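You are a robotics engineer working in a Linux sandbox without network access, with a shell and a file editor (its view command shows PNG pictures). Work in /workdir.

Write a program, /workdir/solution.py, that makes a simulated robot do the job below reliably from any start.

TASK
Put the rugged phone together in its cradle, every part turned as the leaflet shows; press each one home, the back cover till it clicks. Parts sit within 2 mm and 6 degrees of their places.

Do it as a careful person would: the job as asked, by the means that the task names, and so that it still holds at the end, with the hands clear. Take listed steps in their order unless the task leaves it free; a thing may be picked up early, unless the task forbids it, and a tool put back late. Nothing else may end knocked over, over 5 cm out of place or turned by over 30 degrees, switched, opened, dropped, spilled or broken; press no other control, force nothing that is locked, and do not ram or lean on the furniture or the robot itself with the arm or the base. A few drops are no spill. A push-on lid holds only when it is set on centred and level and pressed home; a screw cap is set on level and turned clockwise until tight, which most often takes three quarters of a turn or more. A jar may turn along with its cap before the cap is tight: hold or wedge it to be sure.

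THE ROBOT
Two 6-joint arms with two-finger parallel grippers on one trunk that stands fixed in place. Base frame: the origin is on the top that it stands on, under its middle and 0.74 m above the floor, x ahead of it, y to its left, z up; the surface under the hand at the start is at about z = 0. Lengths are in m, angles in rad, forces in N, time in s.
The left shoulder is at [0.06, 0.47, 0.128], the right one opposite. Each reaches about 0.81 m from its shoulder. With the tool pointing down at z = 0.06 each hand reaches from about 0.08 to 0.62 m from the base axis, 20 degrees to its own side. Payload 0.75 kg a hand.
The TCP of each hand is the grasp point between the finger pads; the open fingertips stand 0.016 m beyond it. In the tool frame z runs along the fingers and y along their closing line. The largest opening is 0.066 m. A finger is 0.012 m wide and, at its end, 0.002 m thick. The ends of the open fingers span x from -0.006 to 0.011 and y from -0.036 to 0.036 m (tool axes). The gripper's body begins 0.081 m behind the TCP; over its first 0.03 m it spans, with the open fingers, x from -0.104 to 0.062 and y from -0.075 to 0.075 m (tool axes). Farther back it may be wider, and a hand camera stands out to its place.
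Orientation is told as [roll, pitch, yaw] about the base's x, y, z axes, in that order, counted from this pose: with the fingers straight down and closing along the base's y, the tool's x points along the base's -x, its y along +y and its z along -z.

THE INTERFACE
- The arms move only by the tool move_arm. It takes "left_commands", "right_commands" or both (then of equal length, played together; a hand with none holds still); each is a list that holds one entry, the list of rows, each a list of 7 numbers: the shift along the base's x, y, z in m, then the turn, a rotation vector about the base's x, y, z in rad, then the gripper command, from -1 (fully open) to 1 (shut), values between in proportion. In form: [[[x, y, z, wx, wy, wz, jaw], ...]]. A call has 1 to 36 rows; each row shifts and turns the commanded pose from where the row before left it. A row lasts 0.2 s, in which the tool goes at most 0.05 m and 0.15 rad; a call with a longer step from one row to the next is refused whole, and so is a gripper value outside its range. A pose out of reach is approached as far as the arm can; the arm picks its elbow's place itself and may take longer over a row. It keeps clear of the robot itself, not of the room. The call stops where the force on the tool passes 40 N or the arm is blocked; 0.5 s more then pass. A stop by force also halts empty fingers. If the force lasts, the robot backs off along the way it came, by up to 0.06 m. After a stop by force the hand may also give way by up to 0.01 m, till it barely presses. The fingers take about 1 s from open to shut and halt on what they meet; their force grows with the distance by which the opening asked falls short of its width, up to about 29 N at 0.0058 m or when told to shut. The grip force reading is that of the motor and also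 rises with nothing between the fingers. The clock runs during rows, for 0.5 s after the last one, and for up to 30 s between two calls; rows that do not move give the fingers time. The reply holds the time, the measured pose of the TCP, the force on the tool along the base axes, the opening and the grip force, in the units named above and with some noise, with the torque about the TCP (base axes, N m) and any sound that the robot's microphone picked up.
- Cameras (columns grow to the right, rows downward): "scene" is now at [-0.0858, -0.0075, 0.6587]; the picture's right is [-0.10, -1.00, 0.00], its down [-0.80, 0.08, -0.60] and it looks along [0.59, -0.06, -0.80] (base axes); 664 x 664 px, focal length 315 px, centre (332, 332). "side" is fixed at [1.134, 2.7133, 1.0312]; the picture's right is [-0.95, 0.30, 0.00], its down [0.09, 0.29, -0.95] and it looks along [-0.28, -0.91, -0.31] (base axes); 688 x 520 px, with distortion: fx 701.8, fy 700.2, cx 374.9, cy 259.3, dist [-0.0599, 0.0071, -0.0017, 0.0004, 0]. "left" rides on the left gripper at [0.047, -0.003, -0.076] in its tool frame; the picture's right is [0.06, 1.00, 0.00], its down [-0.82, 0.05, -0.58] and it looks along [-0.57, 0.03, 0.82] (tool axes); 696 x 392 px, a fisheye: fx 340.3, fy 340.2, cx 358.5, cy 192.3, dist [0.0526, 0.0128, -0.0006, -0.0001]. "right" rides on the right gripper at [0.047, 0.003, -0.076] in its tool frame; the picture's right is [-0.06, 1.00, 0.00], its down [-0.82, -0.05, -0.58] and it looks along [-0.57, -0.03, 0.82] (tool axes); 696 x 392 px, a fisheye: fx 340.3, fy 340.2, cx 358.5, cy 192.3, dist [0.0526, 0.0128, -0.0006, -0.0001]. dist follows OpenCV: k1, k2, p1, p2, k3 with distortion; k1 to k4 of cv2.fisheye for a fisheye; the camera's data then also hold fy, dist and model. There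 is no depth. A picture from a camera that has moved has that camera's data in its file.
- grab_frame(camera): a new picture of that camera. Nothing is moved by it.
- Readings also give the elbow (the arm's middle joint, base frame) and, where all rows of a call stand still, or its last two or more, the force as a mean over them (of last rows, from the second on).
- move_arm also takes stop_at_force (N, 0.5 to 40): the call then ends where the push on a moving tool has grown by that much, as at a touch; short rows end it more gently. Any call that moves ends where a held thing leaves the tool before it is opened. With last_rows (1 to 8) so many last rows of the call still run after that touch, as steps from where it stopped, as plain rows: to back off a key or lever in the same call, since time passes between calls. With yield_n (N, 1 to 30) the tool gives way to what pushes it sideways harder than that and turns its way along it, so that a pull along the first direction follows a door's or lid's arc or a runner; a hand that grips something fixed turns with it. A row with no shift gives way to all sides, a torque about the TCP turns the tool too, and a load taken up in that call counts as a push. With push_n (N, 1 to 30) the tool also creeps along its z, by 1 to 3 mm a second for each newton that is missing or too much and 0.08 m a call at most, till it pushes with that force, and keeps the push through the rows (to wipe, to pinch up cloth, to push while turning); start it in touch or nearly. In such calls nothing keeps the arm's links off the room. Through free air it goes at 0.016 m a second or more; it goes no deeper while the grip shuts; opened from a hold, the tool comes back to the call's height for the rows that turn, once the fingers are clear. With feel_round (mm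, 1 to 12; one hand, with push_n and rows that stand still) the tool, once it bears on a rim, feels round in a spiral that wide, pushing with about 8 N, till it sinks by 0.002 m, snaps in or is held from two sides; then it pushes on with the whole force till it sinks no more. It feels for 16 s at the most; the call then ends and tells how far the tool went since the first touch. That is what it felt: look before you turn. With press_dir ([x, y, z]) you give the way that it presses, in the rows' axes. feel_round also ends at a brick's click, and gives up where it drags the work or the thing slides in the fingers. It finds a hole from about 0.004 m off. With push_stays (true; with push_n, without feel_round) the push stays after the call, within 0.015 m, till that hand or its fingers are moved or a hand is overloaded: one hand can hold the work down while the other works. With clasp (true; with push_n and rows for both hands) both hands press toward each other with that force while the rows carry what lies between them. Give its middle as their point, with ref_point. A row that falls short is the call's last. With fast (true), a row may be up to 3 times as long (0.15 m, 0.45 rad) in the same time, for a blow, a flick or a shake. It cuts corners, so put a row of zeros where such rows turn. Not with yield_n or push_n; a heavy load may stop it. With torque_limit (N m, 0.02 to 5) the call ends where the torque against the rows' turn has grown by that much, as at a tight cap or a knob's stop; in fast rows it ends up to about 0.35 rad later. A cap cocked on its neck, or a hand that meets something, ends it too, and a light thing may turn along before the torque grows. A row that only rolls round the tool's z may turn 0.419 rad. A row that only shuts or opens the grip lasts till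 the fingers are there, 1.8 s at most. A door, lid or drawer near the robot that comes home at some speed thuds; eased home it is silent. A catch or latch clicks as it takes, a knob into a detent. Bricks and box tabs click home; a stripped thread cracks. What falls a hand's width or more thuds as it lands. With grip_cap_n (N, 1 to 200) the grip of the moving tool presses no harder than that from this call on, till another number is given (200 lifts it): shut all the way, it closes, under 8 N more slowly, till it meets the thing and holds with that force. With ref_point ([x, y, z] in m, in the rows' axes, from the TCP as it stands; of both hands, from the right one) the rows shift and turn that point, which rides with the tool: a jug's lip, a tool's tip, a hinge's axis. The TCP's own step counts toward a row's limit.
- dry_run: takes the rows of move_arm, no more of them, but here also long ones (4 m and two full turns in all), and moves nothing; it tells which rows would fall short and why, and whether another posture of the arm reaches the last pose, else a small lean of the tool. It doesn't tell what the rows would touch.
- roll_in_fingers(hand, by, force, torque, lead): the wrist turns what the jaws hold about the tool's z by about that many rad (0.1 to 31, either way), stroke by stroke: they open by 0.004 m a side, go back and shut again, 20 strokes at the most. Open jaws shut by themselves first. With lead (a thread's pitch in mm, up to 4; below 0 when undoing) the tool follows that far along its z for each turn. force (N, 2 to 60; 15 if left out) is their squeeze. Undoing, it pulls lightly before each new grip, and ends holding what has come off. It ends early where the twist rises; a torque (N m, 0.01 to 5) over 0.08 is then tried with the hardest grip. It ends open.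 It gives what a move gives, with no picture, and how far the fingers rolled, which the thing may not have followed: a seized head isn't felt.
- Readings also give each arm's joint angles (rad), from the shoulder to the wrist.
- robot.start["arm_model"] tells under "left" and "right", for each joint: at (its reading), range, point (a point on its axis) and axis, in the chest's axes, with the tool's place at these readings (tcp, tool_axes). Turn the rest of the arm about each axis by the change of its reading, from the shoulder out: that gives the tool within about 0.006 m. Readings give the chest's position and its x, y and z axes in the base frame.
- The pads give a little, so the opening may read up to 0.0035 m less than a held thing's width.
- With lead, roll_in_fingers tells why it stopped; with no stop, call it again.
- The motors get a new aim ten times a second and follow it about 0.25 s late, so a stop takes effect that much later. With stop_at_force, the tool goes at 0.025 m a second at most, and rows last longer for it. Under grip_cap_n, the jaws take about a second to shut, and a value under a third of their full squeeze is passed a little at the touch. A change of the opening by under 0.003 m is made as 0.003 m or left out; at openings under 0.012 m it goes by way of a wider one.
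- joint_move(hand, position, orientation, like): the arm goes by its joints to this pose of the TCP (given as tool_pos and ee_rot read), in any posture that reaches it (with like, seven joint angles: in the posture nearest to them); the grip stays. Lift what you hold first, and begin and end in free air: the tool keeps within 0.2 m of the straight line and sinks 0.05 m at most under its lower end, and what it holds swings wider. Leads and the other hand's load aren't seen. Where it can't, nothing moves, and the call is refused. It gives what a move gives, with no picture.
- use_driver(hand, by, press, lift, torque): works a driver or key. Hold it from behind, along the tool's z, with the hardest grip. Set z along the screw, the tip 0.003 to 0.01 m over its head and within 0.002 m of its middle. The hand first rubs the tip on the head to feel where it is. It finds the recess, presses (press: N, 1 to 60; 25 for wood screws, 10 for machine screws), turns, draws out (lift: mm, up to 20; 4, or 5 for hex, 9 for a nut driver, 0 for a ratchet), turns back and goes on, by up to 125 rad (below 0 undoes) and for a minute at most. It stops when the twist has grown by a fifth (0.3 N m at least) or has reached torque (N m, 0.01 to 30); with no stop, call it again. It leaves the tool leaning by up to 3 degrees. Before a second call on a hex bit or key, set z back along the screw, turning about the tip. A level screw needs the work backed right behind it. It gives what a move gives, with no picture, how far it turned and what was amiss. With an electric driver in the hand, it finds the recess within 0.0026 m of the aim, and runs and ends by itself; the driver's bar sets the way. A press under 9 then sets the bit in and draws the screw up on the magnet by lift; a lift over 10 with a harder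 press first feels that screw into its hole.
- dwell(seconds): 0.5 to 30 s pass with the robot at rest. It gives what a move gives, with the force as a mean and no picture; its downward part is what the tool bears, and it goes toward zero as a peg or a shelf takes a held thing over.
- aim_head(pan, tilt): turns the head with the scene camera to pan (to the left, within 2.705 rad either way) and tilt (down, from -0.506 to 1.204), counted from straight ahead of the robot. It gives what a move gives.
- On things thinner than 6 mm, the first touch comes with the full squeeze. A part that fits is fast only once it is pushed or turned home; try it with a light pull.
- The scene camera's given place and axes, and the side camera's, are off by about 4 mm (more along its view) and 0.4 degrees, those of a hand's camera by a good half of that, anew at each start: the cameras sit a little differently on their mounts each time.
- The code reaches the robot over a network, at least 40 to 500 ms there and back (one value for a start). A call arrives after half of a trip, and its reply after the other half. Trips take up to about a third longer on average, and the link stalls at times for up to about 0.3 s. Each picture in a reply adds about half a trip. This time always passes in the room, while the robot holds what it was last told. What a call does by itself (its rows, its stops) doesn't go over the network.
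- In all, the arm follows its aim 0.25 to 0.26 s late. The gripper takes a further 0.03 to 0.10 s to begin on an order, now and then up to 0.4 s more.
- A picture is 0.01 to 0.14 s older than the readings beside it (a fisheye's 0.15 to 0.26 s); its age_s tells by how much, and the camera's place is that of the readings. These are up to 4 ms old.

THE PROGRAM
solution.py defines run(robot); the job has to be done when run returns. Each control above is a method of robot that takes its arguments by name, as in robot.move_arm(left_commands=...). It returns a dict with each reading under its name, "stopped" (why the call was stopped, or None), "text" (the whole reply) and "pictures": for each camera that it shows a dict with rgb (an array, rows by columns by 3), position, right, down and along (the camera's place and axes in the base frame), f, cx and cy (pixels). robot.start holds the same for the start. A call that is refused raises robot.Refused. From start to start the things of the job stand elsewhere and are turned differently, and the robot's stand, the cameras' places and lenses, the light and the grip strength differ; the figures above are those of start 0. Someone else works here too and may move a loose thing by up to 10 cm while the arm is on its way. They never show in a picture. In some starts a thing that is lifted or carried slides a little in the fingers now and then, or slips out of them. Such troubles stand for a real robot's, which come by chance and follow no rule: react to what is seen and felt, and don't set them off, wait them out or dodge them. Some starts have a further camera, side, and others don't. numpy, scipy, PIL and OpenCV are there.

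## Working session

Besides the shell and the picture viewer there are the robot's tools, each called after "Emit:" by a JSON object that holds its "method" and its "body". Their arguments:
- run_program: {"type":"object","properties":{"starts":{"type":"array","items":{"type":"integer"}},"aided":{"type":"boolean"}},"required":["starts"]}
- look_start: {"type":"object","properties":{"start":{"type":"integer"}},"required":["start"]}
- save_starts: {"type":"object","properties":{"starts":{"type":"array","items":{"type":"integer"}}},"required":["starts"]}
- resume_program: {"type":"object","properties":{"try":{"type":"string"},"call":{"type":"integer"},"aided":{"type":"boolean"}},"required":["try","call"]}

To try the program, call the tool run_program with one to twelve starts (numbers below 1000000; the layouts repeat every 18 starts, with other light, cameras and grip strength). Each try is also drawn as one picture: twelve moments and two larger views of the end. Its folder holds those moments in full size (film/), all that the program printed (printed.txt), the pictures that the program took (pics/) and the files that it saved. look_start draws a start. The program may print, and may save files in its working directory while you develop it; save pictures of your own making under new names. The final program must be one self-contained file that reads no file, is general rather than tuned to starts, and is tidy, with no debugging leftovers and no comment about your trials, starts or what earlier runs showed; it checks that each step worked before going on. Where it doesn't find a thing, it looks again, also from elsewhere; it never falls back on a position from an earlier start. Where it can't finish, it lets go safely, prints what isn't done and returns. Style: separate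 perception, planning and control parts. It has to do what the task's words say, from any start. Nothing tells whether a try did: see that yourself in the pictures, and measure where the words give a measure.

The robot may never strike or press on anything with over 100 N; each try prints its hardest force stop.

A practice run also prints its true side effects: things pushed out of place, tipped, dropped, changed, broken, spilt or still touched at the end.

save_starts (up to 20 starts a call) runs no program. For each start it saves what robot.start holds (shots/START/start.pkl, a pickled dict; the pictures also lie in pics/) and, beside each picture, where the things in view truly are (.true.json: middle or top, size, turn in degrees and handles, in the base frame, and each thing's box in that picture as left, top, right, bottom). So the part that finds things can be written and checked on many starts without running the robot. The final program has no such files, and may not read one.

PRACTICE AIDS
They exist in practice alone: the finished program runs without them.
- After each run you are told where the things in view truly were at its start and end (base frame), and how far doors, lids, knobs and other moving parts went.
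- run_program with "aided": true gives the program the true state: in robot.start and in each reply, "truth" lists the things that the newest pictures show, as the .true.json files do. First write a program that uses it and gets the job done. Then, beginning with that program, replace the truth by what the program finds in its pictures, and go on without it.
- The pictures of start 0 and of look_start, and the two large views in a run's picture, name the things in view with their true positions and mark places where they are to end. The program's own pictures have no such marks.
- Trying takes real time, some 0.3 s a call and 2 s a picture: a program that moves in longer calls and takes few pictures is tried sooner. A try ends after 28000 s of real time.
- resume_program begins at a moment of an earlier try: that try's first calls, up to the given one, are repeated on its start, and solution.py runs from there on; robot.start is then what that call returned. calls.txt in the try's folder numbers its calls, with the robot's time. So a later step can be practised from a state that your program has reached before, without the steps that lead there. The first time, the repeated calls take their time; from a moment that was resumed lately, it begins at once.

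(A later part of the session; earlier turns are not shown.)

View /workdir/pics/m0.png

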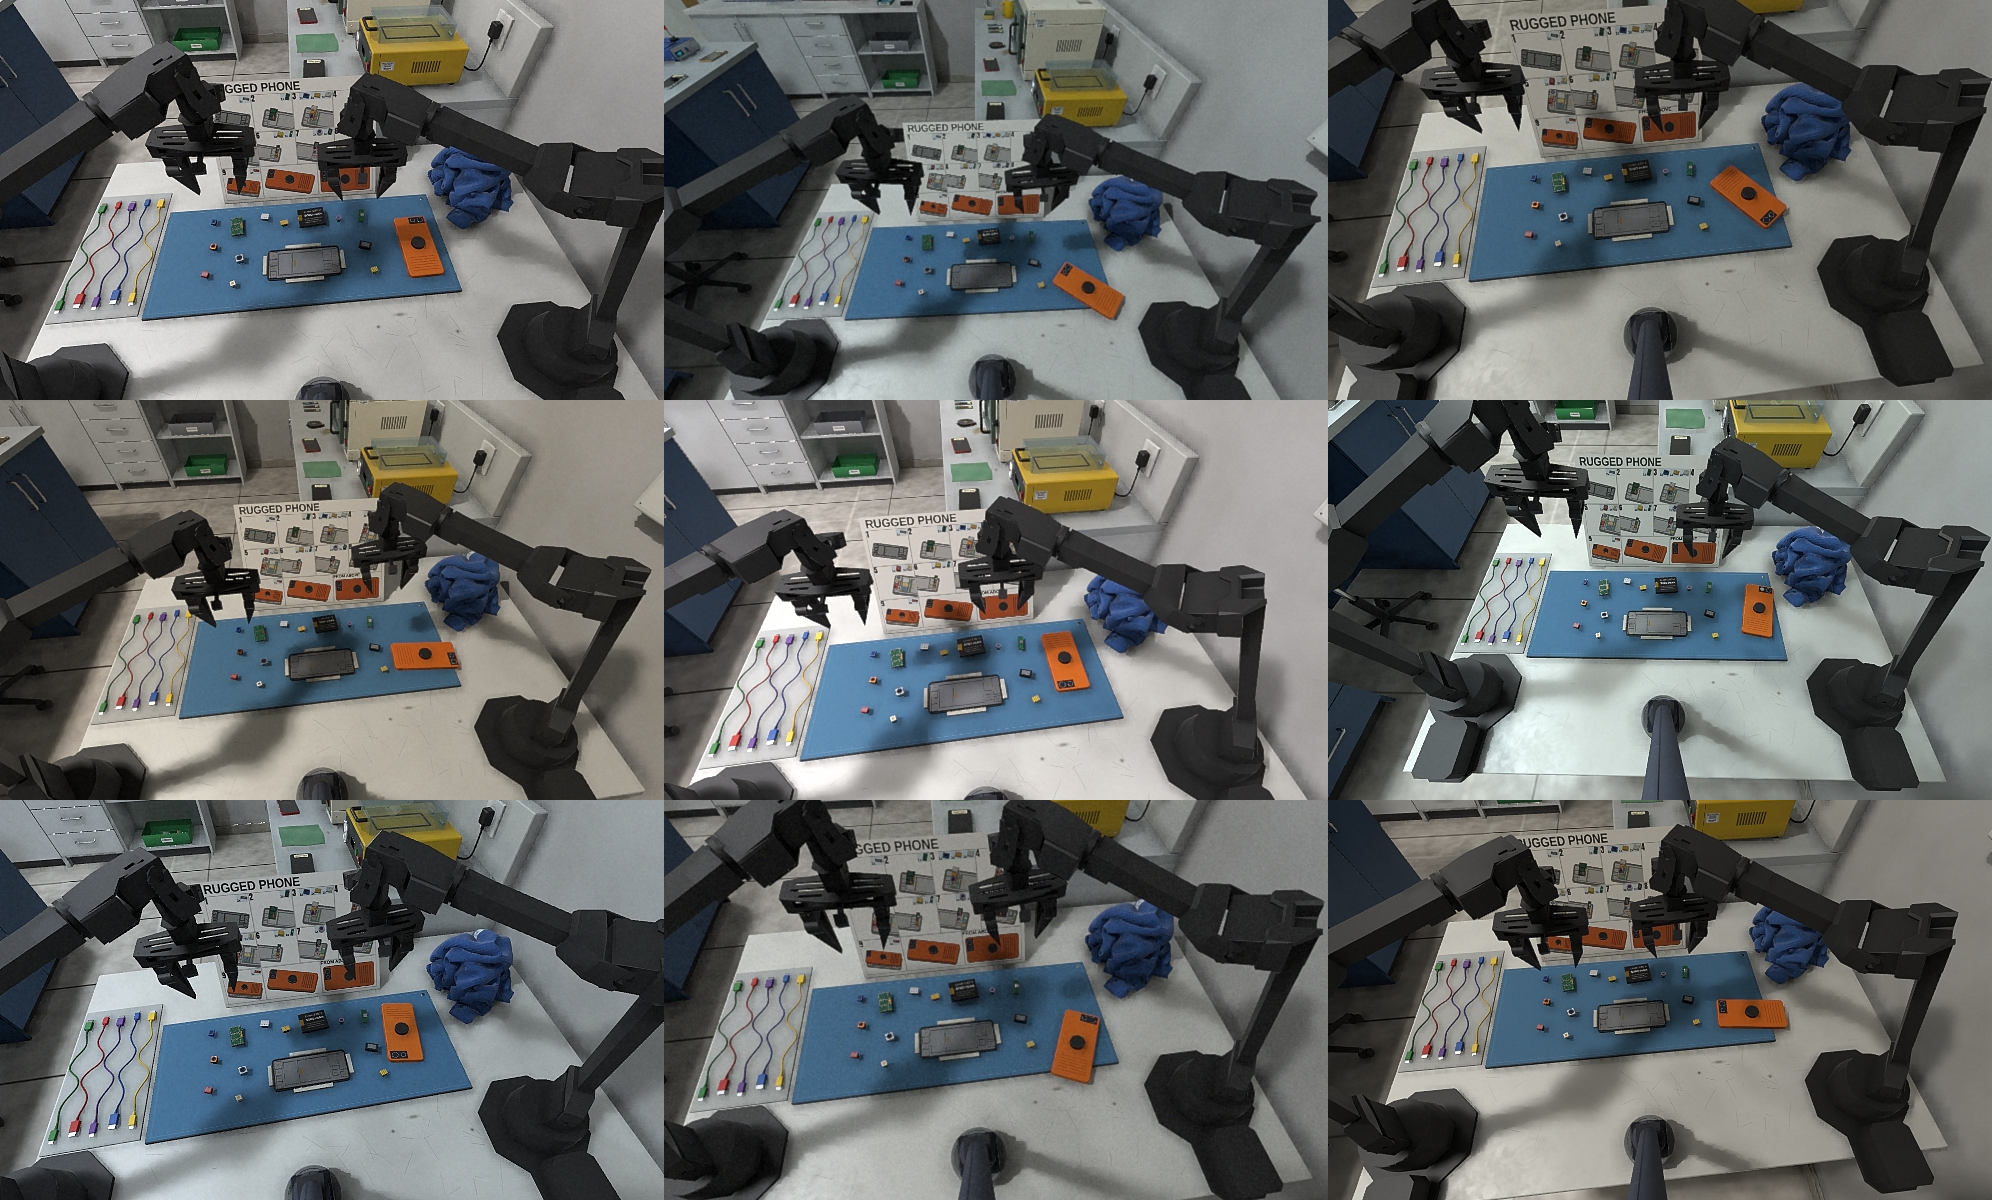

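View /workdir/pics/m1.png

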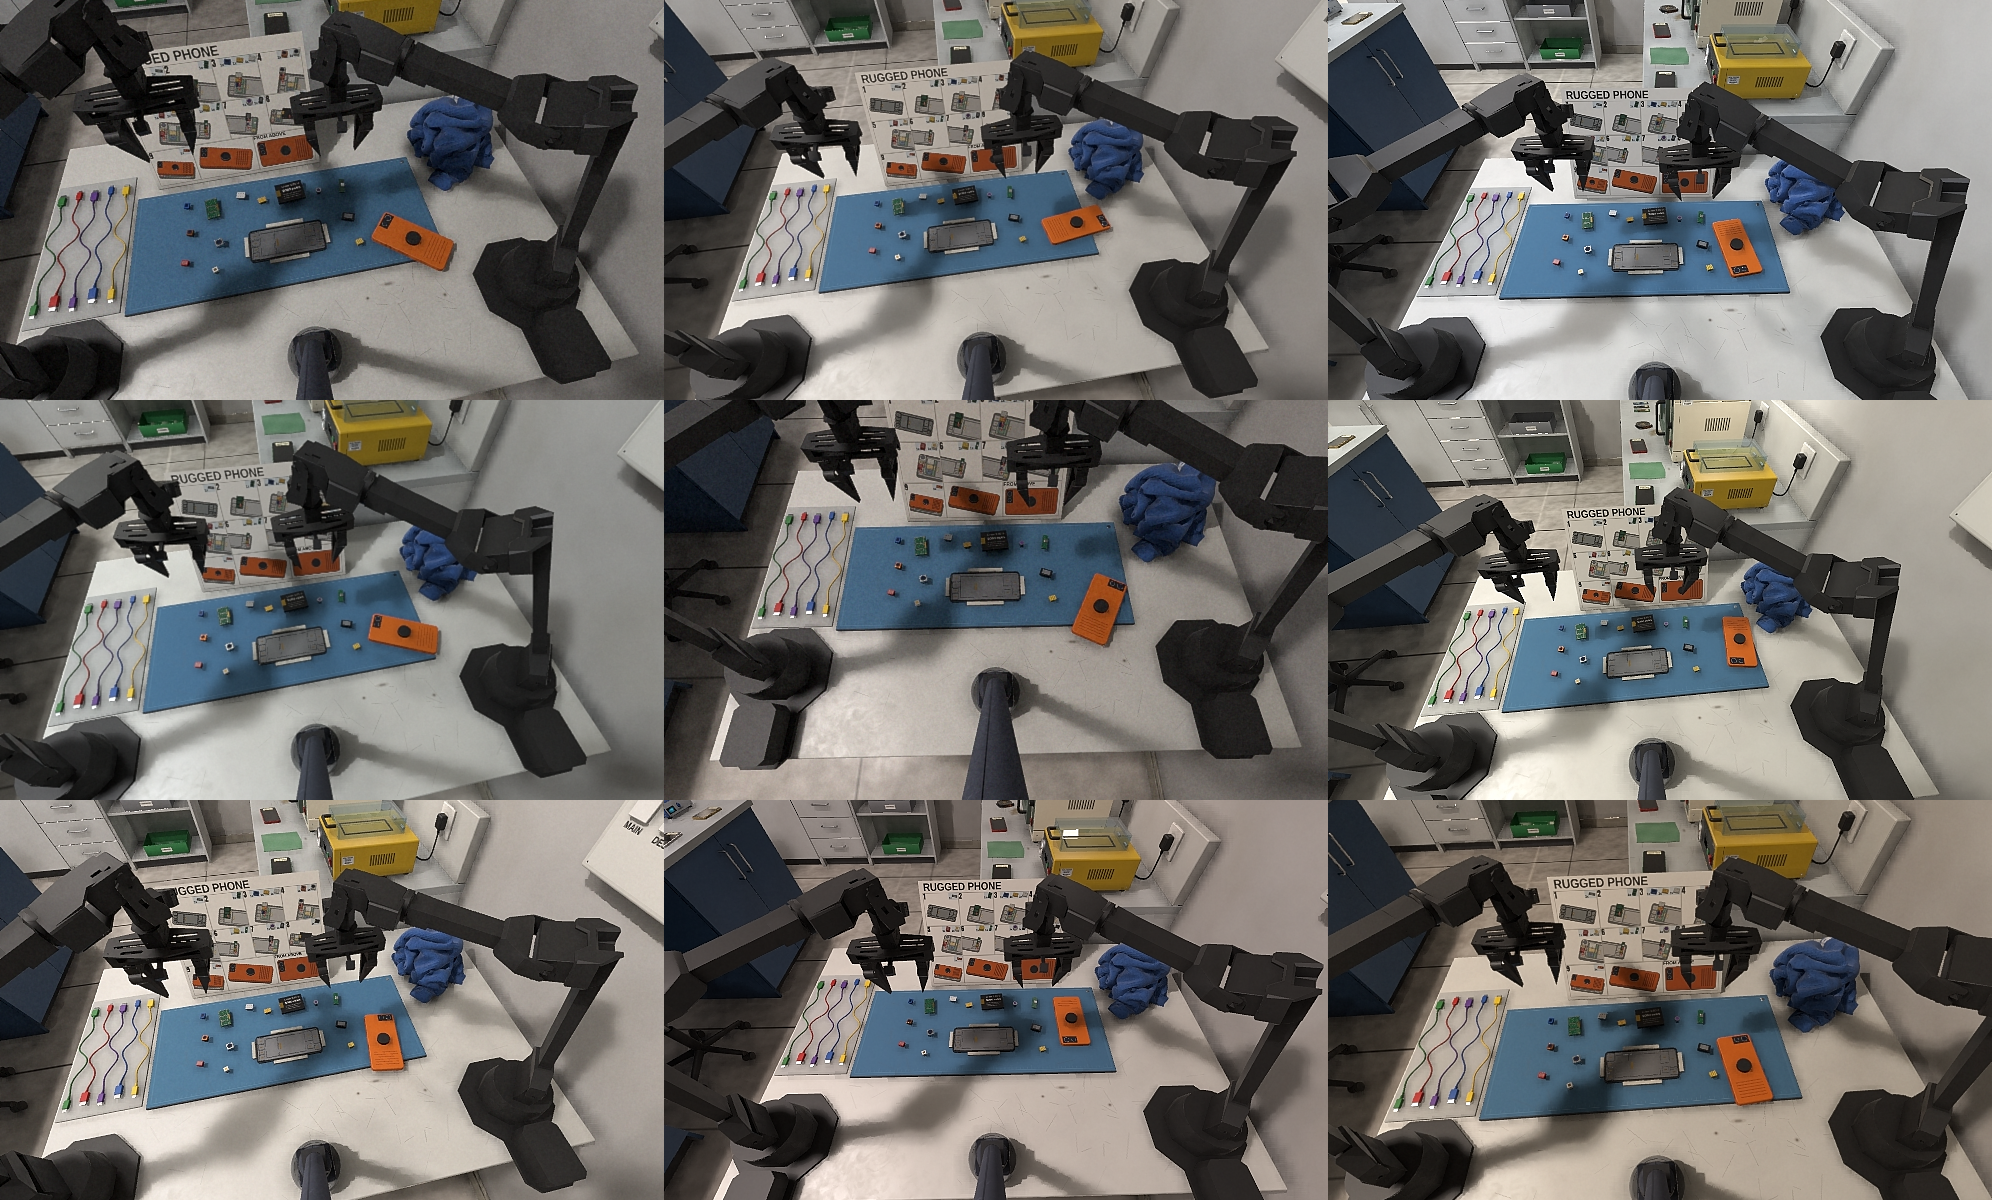

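```bash
cd /workdir; python3 -c "
import json, numpy as np
for s in range(18):
    T={}
    for cam in ['scene','left','right','side']:
        try: d=json.load(open(f'shots/{s}/pics/000_{cam}.true.json'))
        except: continue
        for t in d['things']:
            if 'size' in t: T[t['name']]=t
            else: print('   odd', s, cam, t)
    f=np.array(T['phone frame']['centre'])
    sig=[(n,tuple(np.round(np.array(t['centre'])-f,3)),t['yaw']) for n,t in sorted(T.items()) if n!='back cover']
    print(s,f,T['phone frame']['yaw'],hash(str(sig))%1000,len(sig),'cover',T['back cover']['centre'],T['back cover']['yaw'], T['back cover']['tilt'], T['back cover']['foot_top_z'])
"
ls runs/002_start1 runs/002_start1/pics; ls runs
```

```text
0 [0.31  0.02  0.014] -90.0 63 15 cover [0.332, -0.258, 0.02] -179.0 0 [0.01, 0.03]
1 [0.26  0.02  0.014] -90.0 63 15 cover [0.205, -0.264, 0.02] -130.0 0 [0.01, 0.03]
2 [0.26  0.02  0.014] -90.0 63 15 cover [0.292, -0.259, 0.02] 38.0 0 [0.01, 0.03]
3 [ 0.31  -0.03   0.014] -90.0 63 15 cover [0.301, -0.31, 0.02] 85.0 0 [0.01, 0.03]
4 [0.26  0.02  0.014] -90.0 63 15 cover [0.32, -0.235, 0.02] 0.0 0 [0.01, 0.03]
5 [0.26  0.02  0.014] -90.0 63 15 cover [0.309, -0.273, 0.02] 168.0 0 [0.01, 0.03]
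6 [ 0.26  -0.03   0.014] -90.0 63 15 cover [0.327, -0.265, 0.02] -9.0 0 [0.01, 0.03]
7 [0.26  0.02  0.014] -90.0 63 15 cover [0.209, -0.244, 0.02] 155.0 0 [0.01, 0.03]
8 [0.31  0.02  0.014] -90.0 63 15 cover [0.284, -0.284, 0.02] -97.0 0 [0.01, 0.03]
9 [0.26  0.02  0.014] -90.0 63 15 cover [0.202, -0.26, 0.02] -130.0 0 [0.01, 0.03]
   odd 10 scene {'name': 'yellow lead', 'centre': [0.397, 0.401, 0.007], 'corners': [[0.276, 0.401, 0.009], [0.276, 0.401, 0.009], [0.518, 0.401, 0.009], [0.518, 0.401, 0.009]], 'top_z': 0.009, 'box': [145, 294, 163, 367]}
   odd 10 left {'name': 'yellow lead', 'centre': [0.397, 0.401, 0.007], 'corners': [[0.276, 0.401, 0.009], [0.276, 0.401, 0.009], [0.518, 0.401, 0.009], [0.518, 0.401, 0.009]], 'top_z': 0.009, 'box': [470, -89, 574, 133]}
   odd 10 right {'name': 'yellow lead', 'centre': [0.397, 0.401, 0.007], 'corners': [[0.276, 0.401, 0.009], [0.276, 0.401, 0.009], [0.518, 0.401, 0.009], [0.518, 0.401, 0.009]], 'top_z': 0.009, 'box': [745, 100, 778, 178]}
   odd 10 side {'name': 'yellow lead', 'centre': [0.397, 0.401, 0.007], 'corners': [[0.276, 0.401, 0.009], [0.276, 0.401, 0.009], [0.518, 0.401, 0.009], [0.518, 0.401, 0.009]], 'top_z': 0.009, 'box': [321, 343, 397, 351]}
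10 [0.31  0.02  0.014] -90.0 608 14 cover [0.298, -0.293, 0.02] 99.0 0 [0.01, 0.03]
11 [0.31  0.02  0.014] -90.0 63 15 cover [0.336, -0.219, 0.02] 10.0 0 [0.01, 0.03]
12 [0.26  0.02  0.014] -90.0 63 15 cover [0.236, -0.269, 0.02] -115.0 0 [0.01, 0.03]
13 [0.26  0.02  0.014] -90.0 63 15 cover [0.195, -0.25, 0.02] 153.0 0 [0.01, 0.03]
14 [0.26  0.02  0.014] -90.0 63 15 cover [0.303, -0.284, 0.02] -8.0 0 [0.01, 0.03]
15 [0.31  0.02  0.014] -90.0 63 15 cover [0.269, -0.228, 0.02] 171.0 0 [0.01, 0.03]
16 [0.31  0.02  0.014] -90.0 96 15 cover [0.37, -0.235, 0.02] 0.0 0 [0.01, 0.03]
17 [0.26  0.02  0.014] -90.0 63 15 cover [0.235, -0.213, 0.02] -174.0 0 [0.01, 0.03]
runs/002_start1:
pics

runs/002_start1/pics:
000_left.json
000_left.png
000_right.json
000_right.png
000_scene.json
000_scene.png
000_side.json
000_side.png
002_start1
```

View /workdir/runs/002_start1/pics/000_scene.png

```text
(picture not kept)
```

```bash
mkdir -p /workdir/dev; cd /workdir; cat > dev/xlib.py <<'EOF'
import numpy as np, pickle, time
from scipy.spatial.transform import Rotation as Rot
R0=np.diag([-1.,1,-1])
def rpy2R(r): return Rot.from_euler('xyz',r).as_matrix()@R0
def R2rpy(R): return Rot.from_matrix(R@R0.T).as_euler('xyz')
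class X:
    def __init__(s,robot):
        s.r=robot; s.last=robot.start; s.log=[]; s.jaw={'left':-1.,'right':-1.}
    def pose(s,h): return np.array(s.last[h+'_tool_pos']), rpy2R(s.last[h+'_ee_rot'])
    def rec(s,tag,rep):
        if 'left_tool_pos' in rep: s.last=rep
        s.log.append((tag,rep)); return rep
    def rows(s,h,rows,**k):
        rep=s.r.move_arm(**{h+'_commands':[[list(map(float,r)) for r in rows]]},**k)
        return s.rec(('rows',h,rows,k),rep)
    def rel(s,h,d,w=(0,0,0),step=0.03,astep=0.12,hold=0,**k):
        d=np.array(d,float); w=np.array(w,float)
        n=int(max(1,np.ceil(np.linalg.norm(d)/step),np.ceil(np.linalg.norm(w)/astep)))
        rows=[list(d/n)+list(w/n)+[s.jaw[h]]]*n+[[0]*6+[s.jaw[h]]]*hold
        for i in range(0,len(rows),36): rep=s.rows(h,rows[i:i+36],**k)
        return rep
    def go(s,h,p,rpy,**k):
        p0,Ra=s.pose(h)
        return s.rel(h,np.array(p)-p0,Rot.from_matrix(rpy2R(rpy)@Ra.T).as_rotvec(),**k)
    def snap(s,cam,tag=''):
        rep=s.r.grab_frame(camera=cam)
        return s.rec(('snap',cam,tag),rep)
    def show(s,h,tag=''):
        l=s.last
        print(tag,'t',l['time'],h,l[h+'_tool_pos'],l[h+'_ee_rot'],'F',l[h+'_force'],'w',l[h+'_grip_width'],l[h+'_finger_force'],l['stopped'])
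    def save(s,n='log.pkl'): pickle.dump(s.log,open(n,'wb'))
EOF
cat > dev/e1.py <<'EOF'
def run(robot):
    x=X(robot)
    try:
        print([m for m in dir(robot) if not m.startswith('_')])
        import os; print(os.getcwd(), os.listdir('.'))
        r=x.rel('right',[0,-0.15,0.05]); print(r['text']); print(r.keys(), r['pictures'].keys())
        x.show('right')
        r=x.rel('left',[0,0,0],hold=2); x.show('left'); print(r['text'])
        r=x.snap('left'); print(r['text']); print(r.keys())
        for p,pitch in [((0.38,0.14,0.25),-0.5),((0.42,0.14,0.22),-0.6),((0.42,0.04,0.22),-0.6),((0.42,-0.04,0.22),-0.6),((0.42,-0.04,0.14),-0.6),((0.42,0.04,0.14),-0.6),((0.42,0.14,0.14),-0.6)]:
            x.go('left',p,(0,pitch,0),hold=2); x.show('left',str(p)); x.snap('left')
        x.go('left',(0.33,0.04,0.14),(0,0,0))
        for p,pitch in [((0.33,0.02,0.12),0),((0.36,0.02,0.12),0.5),((0.33,0.06,0.07),0.),((0.33,-0.02,0.07),0.)]:
            x.go('left',p,(0,pitch,0),hold=2); x.show('left',str(p)); x.snap('left')
        x.go('left',(0.3,0.25,0.25),(0,0,0))
        x.snap('scene')
    finally:
        x.save()
EOF
cat dev/xlib.py dev/e1.py > solution.py
```

```text
(no output)
```

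Emit:
{"method": "run_program", "body": {"starts": [0], "aided": true}}

```text
start 0: the program ran to its end; ended at 33 s after 28 calls; force stops 0; side effects: none; picture: runs/003_start0/film.png
truly, at the start (base frame, m): phone main board middle [0.43, 0.185, 0.02], turned -82.0 degrees; earpiece middle [0.295, 0.245, 0.021], turned -15.0 degrees; earphone socket middle [0.27, -0.14, 0.021], turned -76.0 degrees; loudspeaker middle [0.34, -0.13, 0.021], turned -20.0 degrees; coin motor middle [0.43, -0.075, 0.021], turned -90.0 degrees; rugged battery middle [0.44, -0.005, 0.021], turned -85.0 degrees; shield can middle [0.455, 0.115, 0.02], turned -100.0 degrees; card reader middle [0.43, 0.065, 0.02], turned -78.0 degrees; storage module middle [0.45, 0.245, 0.02], turned -10.0 degrees; main camera middle [0.33, 0.17, 0.022], turned -75.0 degrees; wide camera middle [0.37, 0.235, 0.022], turned -102.0 degrees; front camera middle [0.265, 0.18, 0.021], turned -70.0 degrees; charging board middle [0.435, -0.135, 0.021], turned -100.0 degrees; back cover middle [0.332, -0.258, 0.02], turned -179.0 degrees; phone frame middle [0.31, 0.02, 0.014], turned -90.0 degrees; phone work board middle [0.355, 0.02, 0.009], turned -90.0 degrees
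truly, at the end (base frame, m): phone main board middle [0.43, 0.185, 0.02], turned -82.0 degrees; earpiece middle [0.295, 0.245, 0.021], turned -15.0 degrees; earphone socket middle [0.27, -0.14, 0.021], turned -76.0 degrees; loudspeaker middle [0.34, -0.13, 0.021], turned -20.0 degrees; coin motor middle [0.43, -0.075, 0.021], turned -90.0 degrees; rugged battery middle [0.44, -0.005, 0.021], turned -85.0 degrees; shield can middle [0.455, 0.115, 0.02], turned -100.0 degrees; card reader middle [0.43, 0.065, 0.02], turned -78.0 degrees; storage module middle [0.45, 0.245, 0.02], turned -10.0 degrees; main camera middle [0.33, 0.17, 0.022], turned -75.0 degrees; wide camera middle [0.37, 0.235, 0.022], turned -102.0 degrees; front camera middle [0.265, 0.18, 0.021], turned -70.0 degrees; charging board middle [0.435, -0.135, 0.021], turned -100.0 degrees; back cover middle [0.332, -0.258, 0.02], turned -179.0 degrees; yellow small plug middle [0.256, 0.401, 0.009], turned 90.0 degrees; yellow lead middle [0.397, 0.401, 0.007]
the tool's z of", 'chest position', 'chest axes', 'head pan, tilt', 'truth', 'pictures']) dict_keys([])
 t 1.9 right [0.3384, -0.2489, 0.2649] [-0.009, 0.012, 0.011] F [1.8, 2.2, 1.4] w 0.066 0.0 None
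 t 3.3 left [0.3203, 0.1495, 0.2692] [0.016, 0.013, -0.005] F [0.1, 0.1, 0.0] w 0.066 0.1 None
time: 3.3
left_tool_pos: [0.3203, 0.1495, 0.2692]
left_ee_rot: [0.016, 0.013, -0.005]
left_force: [0.1, 0.1, 0.0]
left_mean force: [-0.05, -0.4, 0.46]
left_ft_torque: [0.05, 0.03, 0.01]
left_grip_width: 0.066
left_finger_force: 0.1
left_joint angles: [0.888, 0.22, 0.0, 1.147, 0.0, 1.796, 0.883]
left_elbow: [0.1379, 0.3742, 0.4081]
right_tool_pos: [0.3377, -0.2493, 0.2647]
right_ee_rot: [-0.01, 0.016, 0.012]
right_force: [2.5, 2.4, 1.1]
right_mean force: [2.6, 2.57, 1.49]
right_ft_torque: [0.02, -0.05, -0.05]
right_grip_width: 0.066
right_finger_force: 0.0
right_joint angles: [0.67, 0.003, 0.0, 1.445, 0.002, 1.712, 0.658]
right_elbow: [0.1078, -0.4321, 0.428]
left joints allow a turn about the tool's z of: [3.84, -2.094]
chest position: [0.0001, 0.0001, 0.1282]
chest axes: [[1.0, 0.0, 0.0], [0.0, 1.0, 0.0], [0.0, 0.0, 1.0]]
head pan, tilt: [-0.099, 0.93]
taken
dict_keys(['stopped', 'text', 'taken', 'truth', 'pictures'])
(0.38, 0.14, 0.25) t 5.9 left [0.3816, 0.1396, 0.2439] [0.012, -0.49, -0.014] F [2.9, -3.4, 2.3] w 0.066 0.1 None
(0.42, 0.14, 0.22) t 7.8 left [0.417, 0.1404, 0.2301] [-0.016, -0.611, 0.002] F [-0.1, 0.3, 0.5] w 0.066 0.1 None
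(0.42, 0.04, 0.22) t 10.2 left [0.4211, 0.0425, 0.2125] [0.012, -0.597, 0.0] F [-2.4, 4.5, -2.0] w 0.066 0.1 None
(0.42, -0.04, 0.22) t 12.0 left [0.4196, -0.02, 0.2184] [-0.002, -0.597, 0.001] F [-1.9, 2.9, -0.5] w 0.066 0.1 None
(0.42, -0.04, 0.14) t 14.2 left [0.4213, -0.0379, 0.1411] [0.002, -0.602, -0.002] F [-2.0, 2.8, -0.7] w 0.066 0.0 None
(0.42, 0.04, 0.14) t 16.4 left [0.4165, 0.0377, 0.1292] [0.019, -0.59, -0.011] F [2.2, -4.4, -0.5] w 0.066 0.0 None
(0.42, 0.14, 0.14) t 18.8 left [0.4204, 0.1397, 0.1455] [-0.014, -0.604, 0.014] F [2.2, -2.8, 0.6] w 0.066 0.0 None
(0.33, 0.02, 0.12) t 22.6 left [0.3303, 0.0205, 0.1197] [0.002, 0.009, -0.003] F [-3.2, 4.8, -1.1] w 0.066 0.0 None
(0.36, 0.02, 0.12) t 24.6 left [0.3503, 0.0187, 0.1191] [-0.005, 0.382, 0.0] F [-1.9, 2.3, 0.8] w 0.066 0.1 None
(0.33, 0.06, 0.07) t 27.2 left [0.331, 0.0613, 0.0631] [0.003, 0.014, -0.011] F [3.2, -3.5, 0.2] w 0.066 0.0 None
(0.33, -0.02, 0.07) t 29.2 left [0.3285, -0.0197, 0.076] [-0.002, -0.007, 0.002] F [-1.8, 4.0, -0.7] w 0.066 0.1 None
```

```bash
cd /workdir; ls -R runs/003_start0 | head -80; head -40 runs/003_start0/printed.txt; cat runs/003_start0/calls.txt | cut -c1-200 | head -40
```

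```text
runs/003_start0:
calls.txt
film
film.png
log.pkl
pics
printed.txt
solution.py

runs/003_start0/film:
00_0s.png
01_6s.png
02_6s.png
03_12s.png
04_19s.png
05_19s.png
06_25s.png
07_25s.png
08_33s.png
09_33s.png
10_33s.png
11_33s.png

runs/003_start0/pics:
000_left.json
000_left.png
000_right.json
000_right.png
000_scene.json
000_scene.png
000_side.json
000_side.png
003_left.json
003_left.png
006_left.json
006_left.png
008_left.json
008_left.png
010_left.json
010_left.png
013_left.json
013_left.png
015_left.json
015_left.png
017_left.json
017_left.png
020_left.json
020_left.png
023_left.json
023_left.png
026_left.json
026_left.png
028_left.json
028_left.png
030_left.json
030_left.png
033_scene.json
033_scene.png
['Refused', 'start']
/workdir/runs/003_start0 ['.link', 'solution.py', 'printed.txt', 'pics']
time: 1.9
left_tool_pos: [0.3203, 0.1495, 0.2692]
left_ee_rot: [0.016, 0.013, -0.005]
left_force: [-0.3, -0.4, 0.5]
left_ft_torque: [0.05, 0.03, -0.03]
left_grip_width: 0.066
left_finger_force: 0.1
left_joint angles: [0.888, 0.22, 0.0, 1.147, 0.0, 1.796, 0.883]
left_elbow: [0.1379, 0.3742, 0.4081]
right_tool_pos: [0.3384, -0.2489, 0.2649]
right_ee_rot: [-0.009, 0.012, 0.011]
right_force: [1.8, 2.2, 1.4]
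right_ft_torque: [0.04, -0.04, -0.06]
right_grip_width: 0.066
right_finger_force: 0.0
right_joint angles: [0.67, 0.005, 0.0, 1.442, 0.002, 1.71, 0.66]
right_elbow: [0.1078, -0.4321, 0.428]
right joints allow a turn about the tool's z of: [2.269, -3.665]
chest position: [0.0001, 0.0001, 0.1282]
chest axes: [[1.0, 0.0, 0.0], [0.0, 1.0, 0.0], [0.0, 0.0, 1.0]]
head pan, tilt: [-0.099, 0.93]
dict_keys(['stopped', 'text', 'time', 'left_tool_pos', 'left_ee_rot', 'left_force', 'left_ft_torque', 'left_grip_width', 'left_finger_force', 'left_joint angles', 'left_elbow', 'right_tool_pos', 'right_ee_rot', 'right_force', 'right_ft_torque', 'right_grip_width', 'right_finger_force', 'right_joint angles', 'right_elbow', "right joints allow a turn about the tool's z of", 'chest position', 'chest axes', 'head pan, tilt', 'truth', 'pictures']) dict_keys([])
 t 1.9 right [0.3384, -0.2489, 0.2649] [-0.009, 0.012, 0.011] F [1.8, 2.2, 1.4] w 0.066 0.0 None
 t 3.3 left [0.3203, 0.1495, 0.2692] [0.016, 0.013, -0.005] F [0.1, 0.1, 0.0] w 0.066 0.1 None
time: 3.3
left_tool_pos: [0.3203, 0.1495, 0.2692]
left_ee_rot: [0.016, 0.013, -0.005]
left_force: [0.1, 0.1, 0.0]
left_mean force: [-0.05, -0.4, 0.46]
left_ft_torque: [0.05, 0.03, 0.01]
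left_grip_width: 0.066
left_finger_force: 0.1
left_joint angles: [0.888, 0.22, 0.0, 1.147, 0.0, 1.796, 0.883]
left_elbow: [0.1379, 0.3742, 0.4081]
right_tool_pos: [0.3377, -0.2493, 0.2647]
right_ee_rot: [-0.01, 0.016, 0.012]
right_force: [2.5, 2.4, 1.1]
right_mean force: [2.6, 2.57, 1.49]
1 1.9 s move_arm
2 3.3 s move_arm
3 3.7 s grab_frame
4 5.9 s move_arm
5 6.2 s grab_frame
6 7.8 s move_arm
7 8.0 s grab_frame
8 10.2 s move_arm
9 10.4 s grab_frame
10 12.0 s move_arm
11 12.2 s grab_frame
12 14.2 s move_arm
13 14.4 s grab_frame
14 16.4 s move_arm
15 16.7 s grab_frame
16 18.8 s move_arm
17 19.0 s grab_frame
18 21.0 s move_arm
19 22.6 s move_arm
20 22.8 s grab_frame
21 24.6 s move_arm
22 24.9 s grab_frame
23 27.2 s move_arm
24 27.4 s grab_frame
25 29.2 s move_arm
26 29.5 s grab_frame
27 32.5 s move_arm
28 32.8 s grab_frame
```

View /workdir/runs/003_start0/film.png

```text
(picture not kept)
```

```bash
cd /workdir; cat > dev/mont.py <<'EOF'
import sys
from PIL import Image, ImageDraw
def mont(files,out,cols=2,scale=1.0,rot=True,crop=None):
    ims=[]
    for f in files:
        im=Image.open(f).convert('RGB') if isinstance(f,str) else Image.fromarray(f)
        if crop: im=im.crop(crop)
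        if rot: im=im.rotate(180)
        if scale!=1: im=im.resize((int(im.width*scale),int(im.height*scale)),Image.BICUBIC)
        if isinstance(f,str): ImageDraw.Draw(im).text((3,3),f.split('/')[-1],fill=(255,255,0))
        ims.append(im)
    w=max(i.width for i in ims); h=max(i.height for i in ims)
    W=Image.new('RGB',(w*cols,h*((len(ims)+cols-1)//cols)))
    for k,i in enumerate(ims): W.paste(i,((k%cols)*w,(k//cols)*h))
    W.save(out)
if __name__=='__main__':
    mont(sys.argv[4:],sys.argv[1],int(sys.argv[2]),float(sys.argv[3]))
EOF
cd runs/003_start0/pics; python3 /workdir/dev/mont.py /workdir/pics/a.png 2 1.4 008_left.png 010_left.png 013_left.png 015_left.png 017_left.png 020_left.png;  python3 /workdir/dev/mont.py /workdir/pics/b.png 2 1.4 023_left.png 026_left.png 028_left.png 030_left.png
```

```text
(no output)
```

View /workdir/pics/a.png

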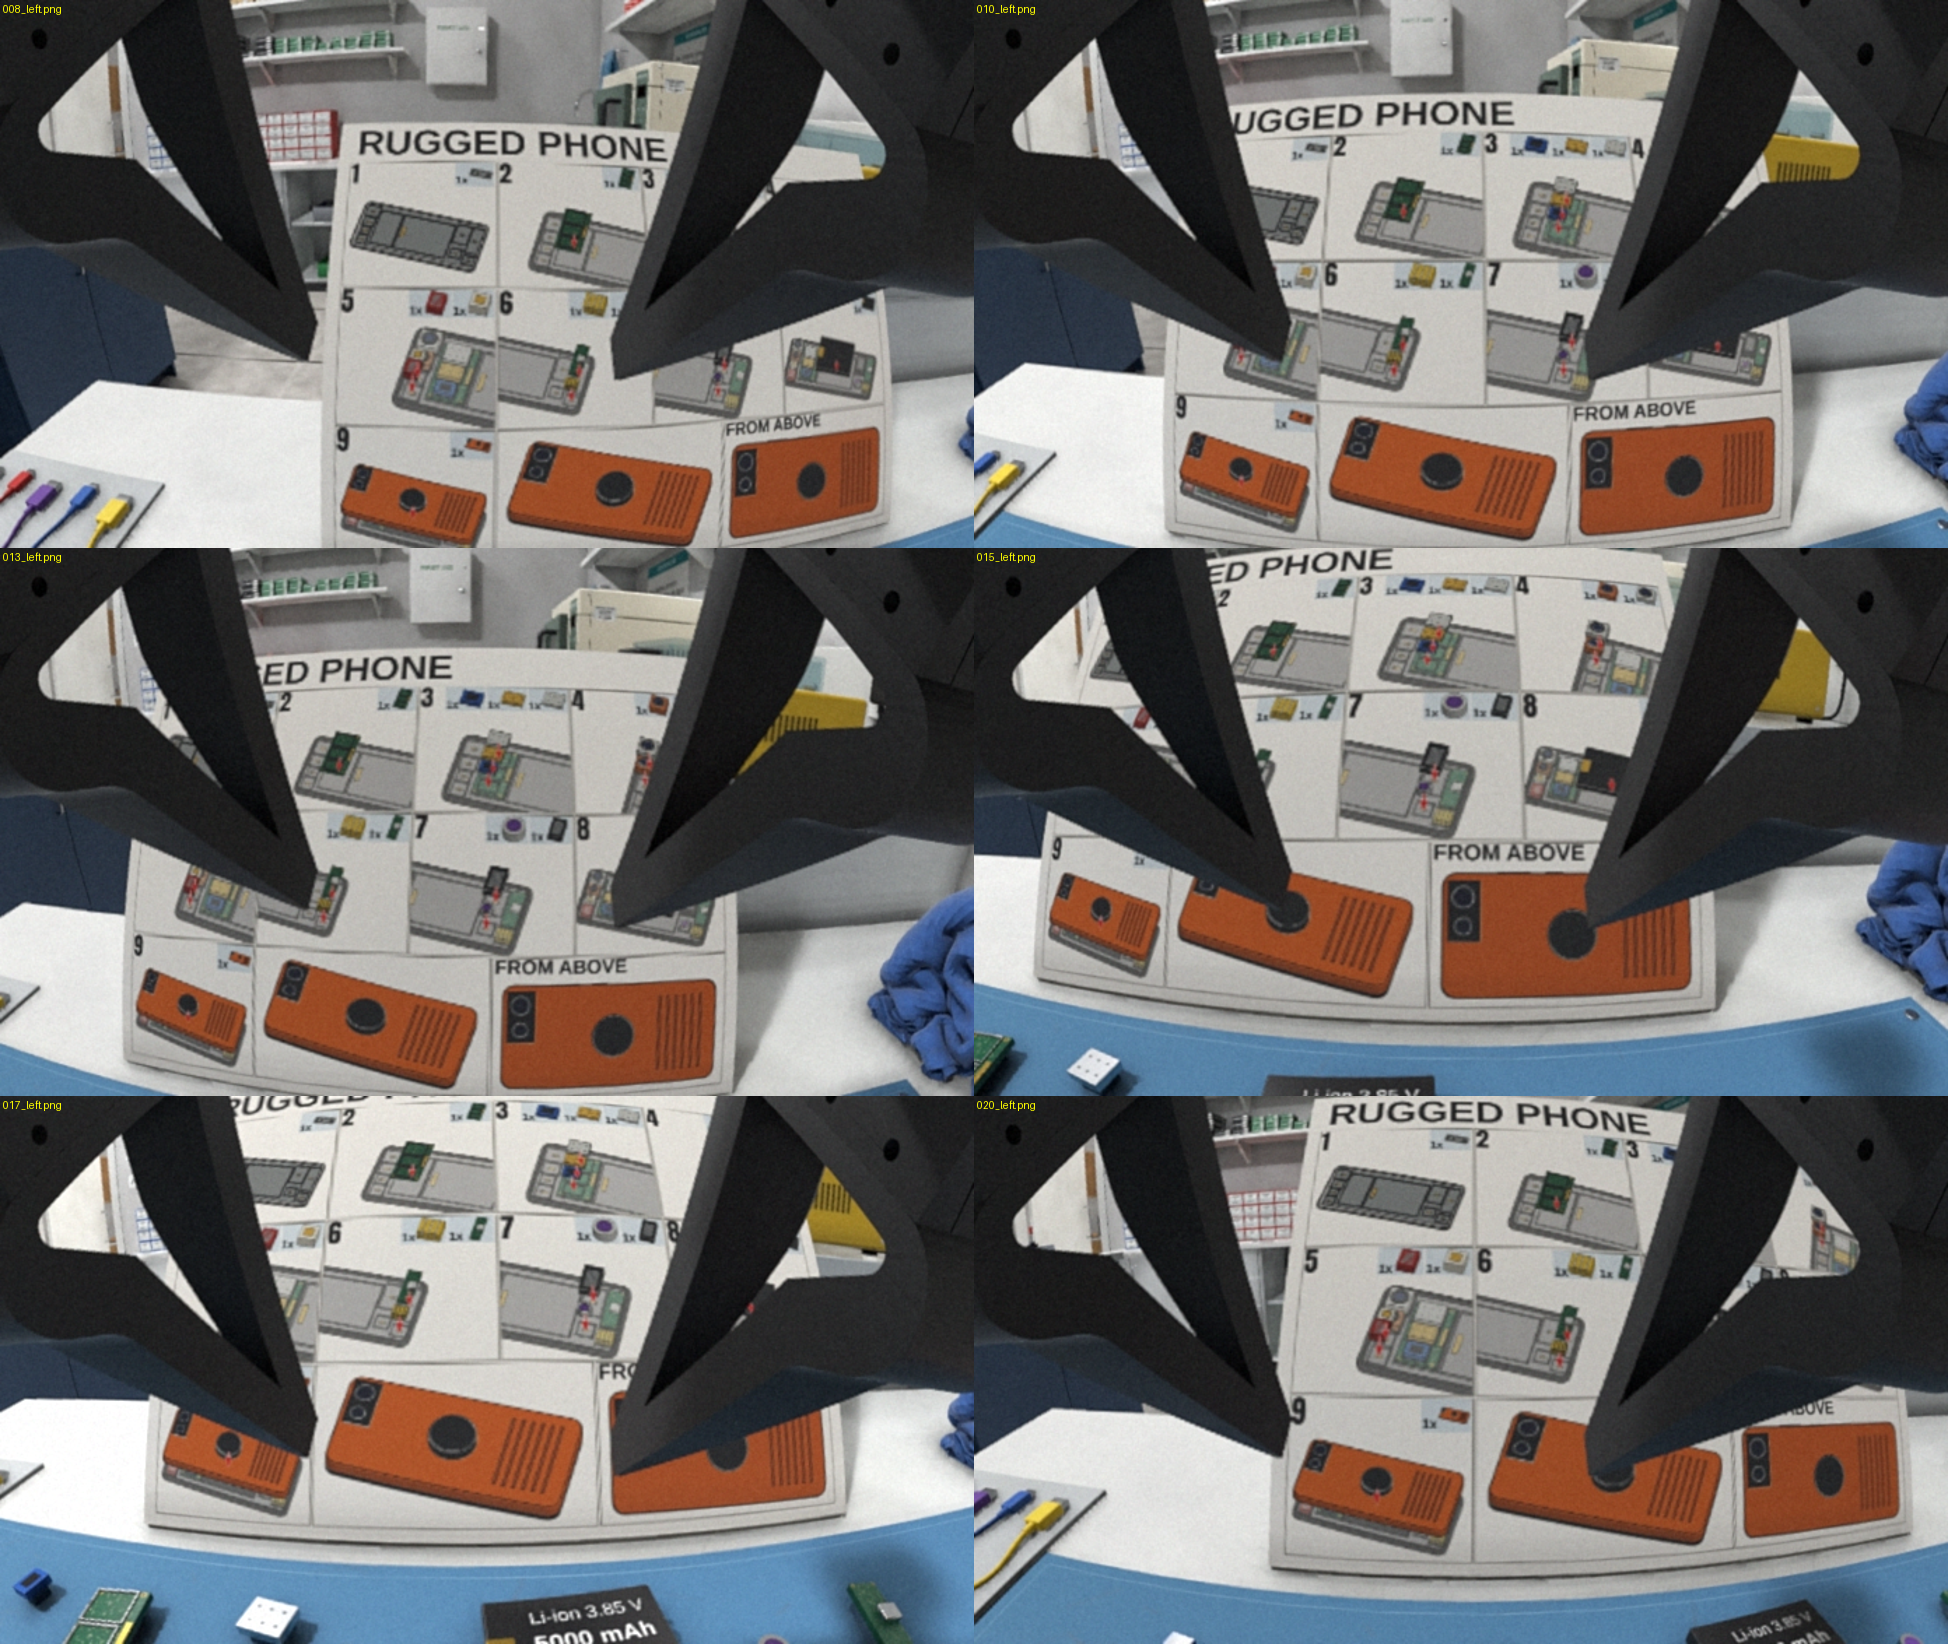

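View /workdir/pics/b.png

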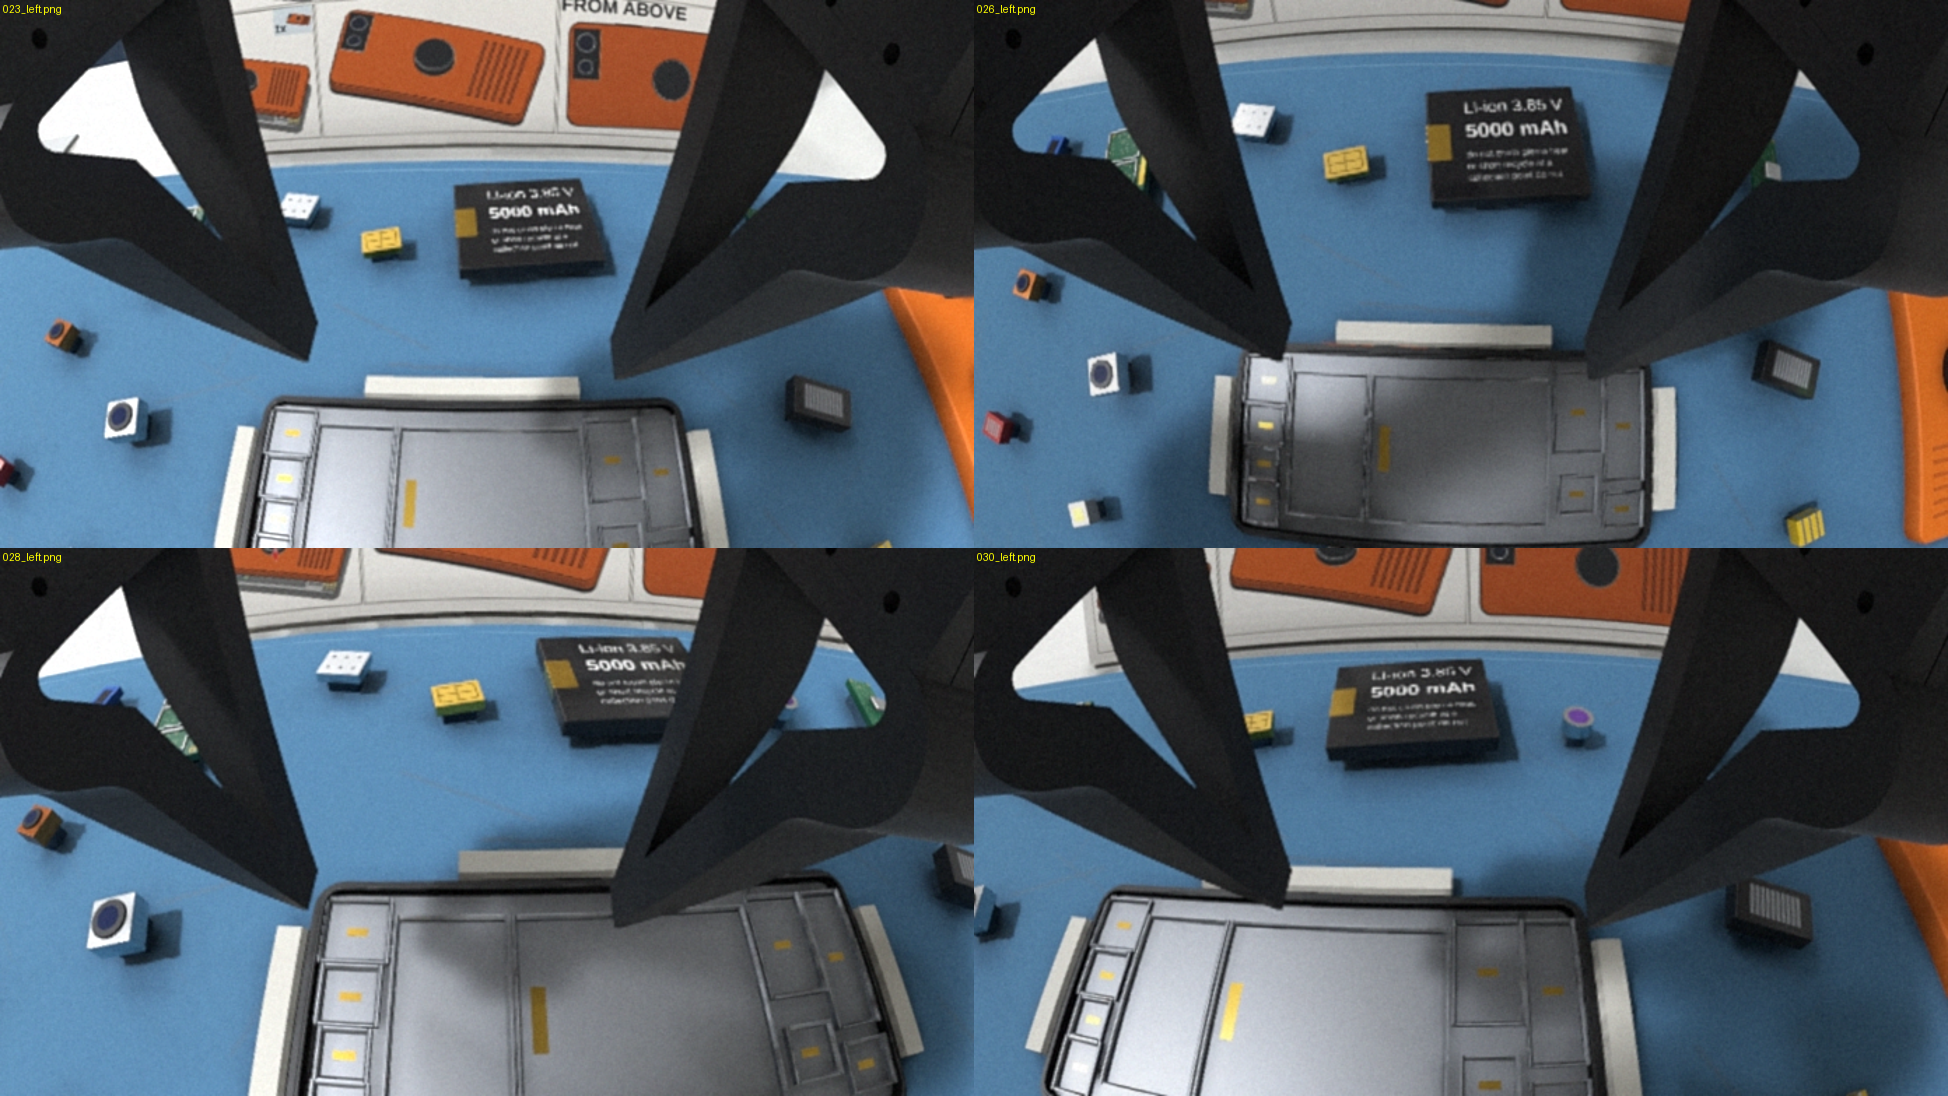

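```bash
cd /workdir; cat > dev/cam.py <<'EOF'
import numpy as np, cv2, json
from PIL import Image
class Cam:
    def __init__(s,d):
        s.p=np.array(d['position'],float); R=np.array([d['right'],d['down'],d['along']],float).T
        u,_,v=np.linalg.svd(R); s.R=u@v
        s.fx=d['f']; s.fy=d.get('fy',d['f']); s.cx=d['cx']; s.cy=d['cy']; s.model=d.get('model','pin'); s.k=np.array(d.get('dist',[0,0,0,0]),float)
        s.rgb=d.get('rgb')
    def proj(s,P):
        q=(np.asarray(P,float)-s.p)@s.R
        x,y,z=q[...,0],q[...,1],q[...,2]
        if s.model=='fisheye':
            r=np.hypot(x,y)+1e-12; t=np.arctan2(r,z); t2=t*t; k=s.k
            d=t*(1+t2*(k[0]+t2*(k[1]+t2*(k[2]+t2*k[3]))))/r
            return np.stack([s.fx*x*d+s.cx,s.fy*y*d+s.cy],-1)
        return np.stack([s.fx*x/z+s.cx,s.fy*y/z+s.cy],-1)
    def ray(s,uv):
        uv=np.asarray(uv,float); x=(uv[...,0]-s.cx)/s.fx; y=(uv[...,1]-s.cy)/s.fy
        if s.model=='fisheye':
            d=np.hypot(x,y)+1e-12; t=d.copy(); k=s.k
            for _ in range(10):
                t2=t*t; t=d/(1+t2*(k[0]+t2*(k[1]+t2*(k[2]+t2*k[3]))))
            v=np.stack([x/d*np.sin(t),y/d*np.sin(t),np.cos(t)],-1)
        else:
            v=np.stack([x,y,np.ones_like(x)],-1); v/=np.linalg.norm(v,axis=-1,keepdims=True)
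        return v@s.R.T
    def onz(s,uv,z):
        v=s.ray(uv); return s.p+v*((z-s.p[2])/v[...,2])[...,None]
def load(f):
    d=json.load(open(f+'.json')); d['rgb']=np.array(Image.open(f+'.png').convert('RGB')); return Cam(d)
def tri(cams,uvs):
    A=np.zeros((3,3)); b=np.zeros(3)
    for c,uv in zip(cams,uvs):
        v=c.ray(np.array(uv,float)); M=np.eye(3)-np.outer(v,v); A+=M; b+=M@c.p
    return np.linalg.solve(A,b)
def warp(c,o,ex,ey,w,h,interp=cv2.INTER_CUBIC):
    j,i=np.meshgrid(np.arange(w),np.arange(h))
    P=np.array(o)+j[...,None]*np.array(ex)+i[...,None]*np.array(ey)
    uv=c.proj(P).astype(np.float32)
    return cv2.remap(c.rgb,uv[...,0],uv[...,1],interp)
EOF
cd dev; python3 -c "
from cam import *
P='/workdir/runs/003_start0/pics/'
def u(x,y,ox,oy): return (695-(x-ox)/1.4, 391-(y-oy)/1.4)
a=load(P+'008_left'); b=load(P+'020_left'); c=load(P+'010_left'); d=load(P+'017_left'); s=load(P+'033_scene')
print('R of title',tri([a,b],[u(361,133,0,0),u(1332,1104,974,1096)]))
print('9',tri([a,b,c],[u(343,438,0,0),u(1299,1412,974,1096),u(1181,407,974,0)]))
print('BL',tri([b,c,d],[u(1270,1566,974,1096),u(1165,530,974,0),u(145,1524,0,1096)]))
print('BR',tri([b,c,d],[u(1910,1532,974,1096),u(1790,527,974,0),u(846,1514,0,1096)]))
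"; python3 -c "
from PIL import Image
Image.open('/workdir/runs/003_start0/pics/033_scene.png').crop((130,160,480,430)).resize((1400,1080),Image.BICUBIC).save('/workdir/pics/a.png')"
```

```text
R of title [0.66156462 0.22992829 0.24905513]
9 [0.5605809  0.22025877 0.07200419]
BL [ 0.51531303  0.23152393 -0.00238124]
BR [ 0.53400192 -0.18999737  0.00788318]
```

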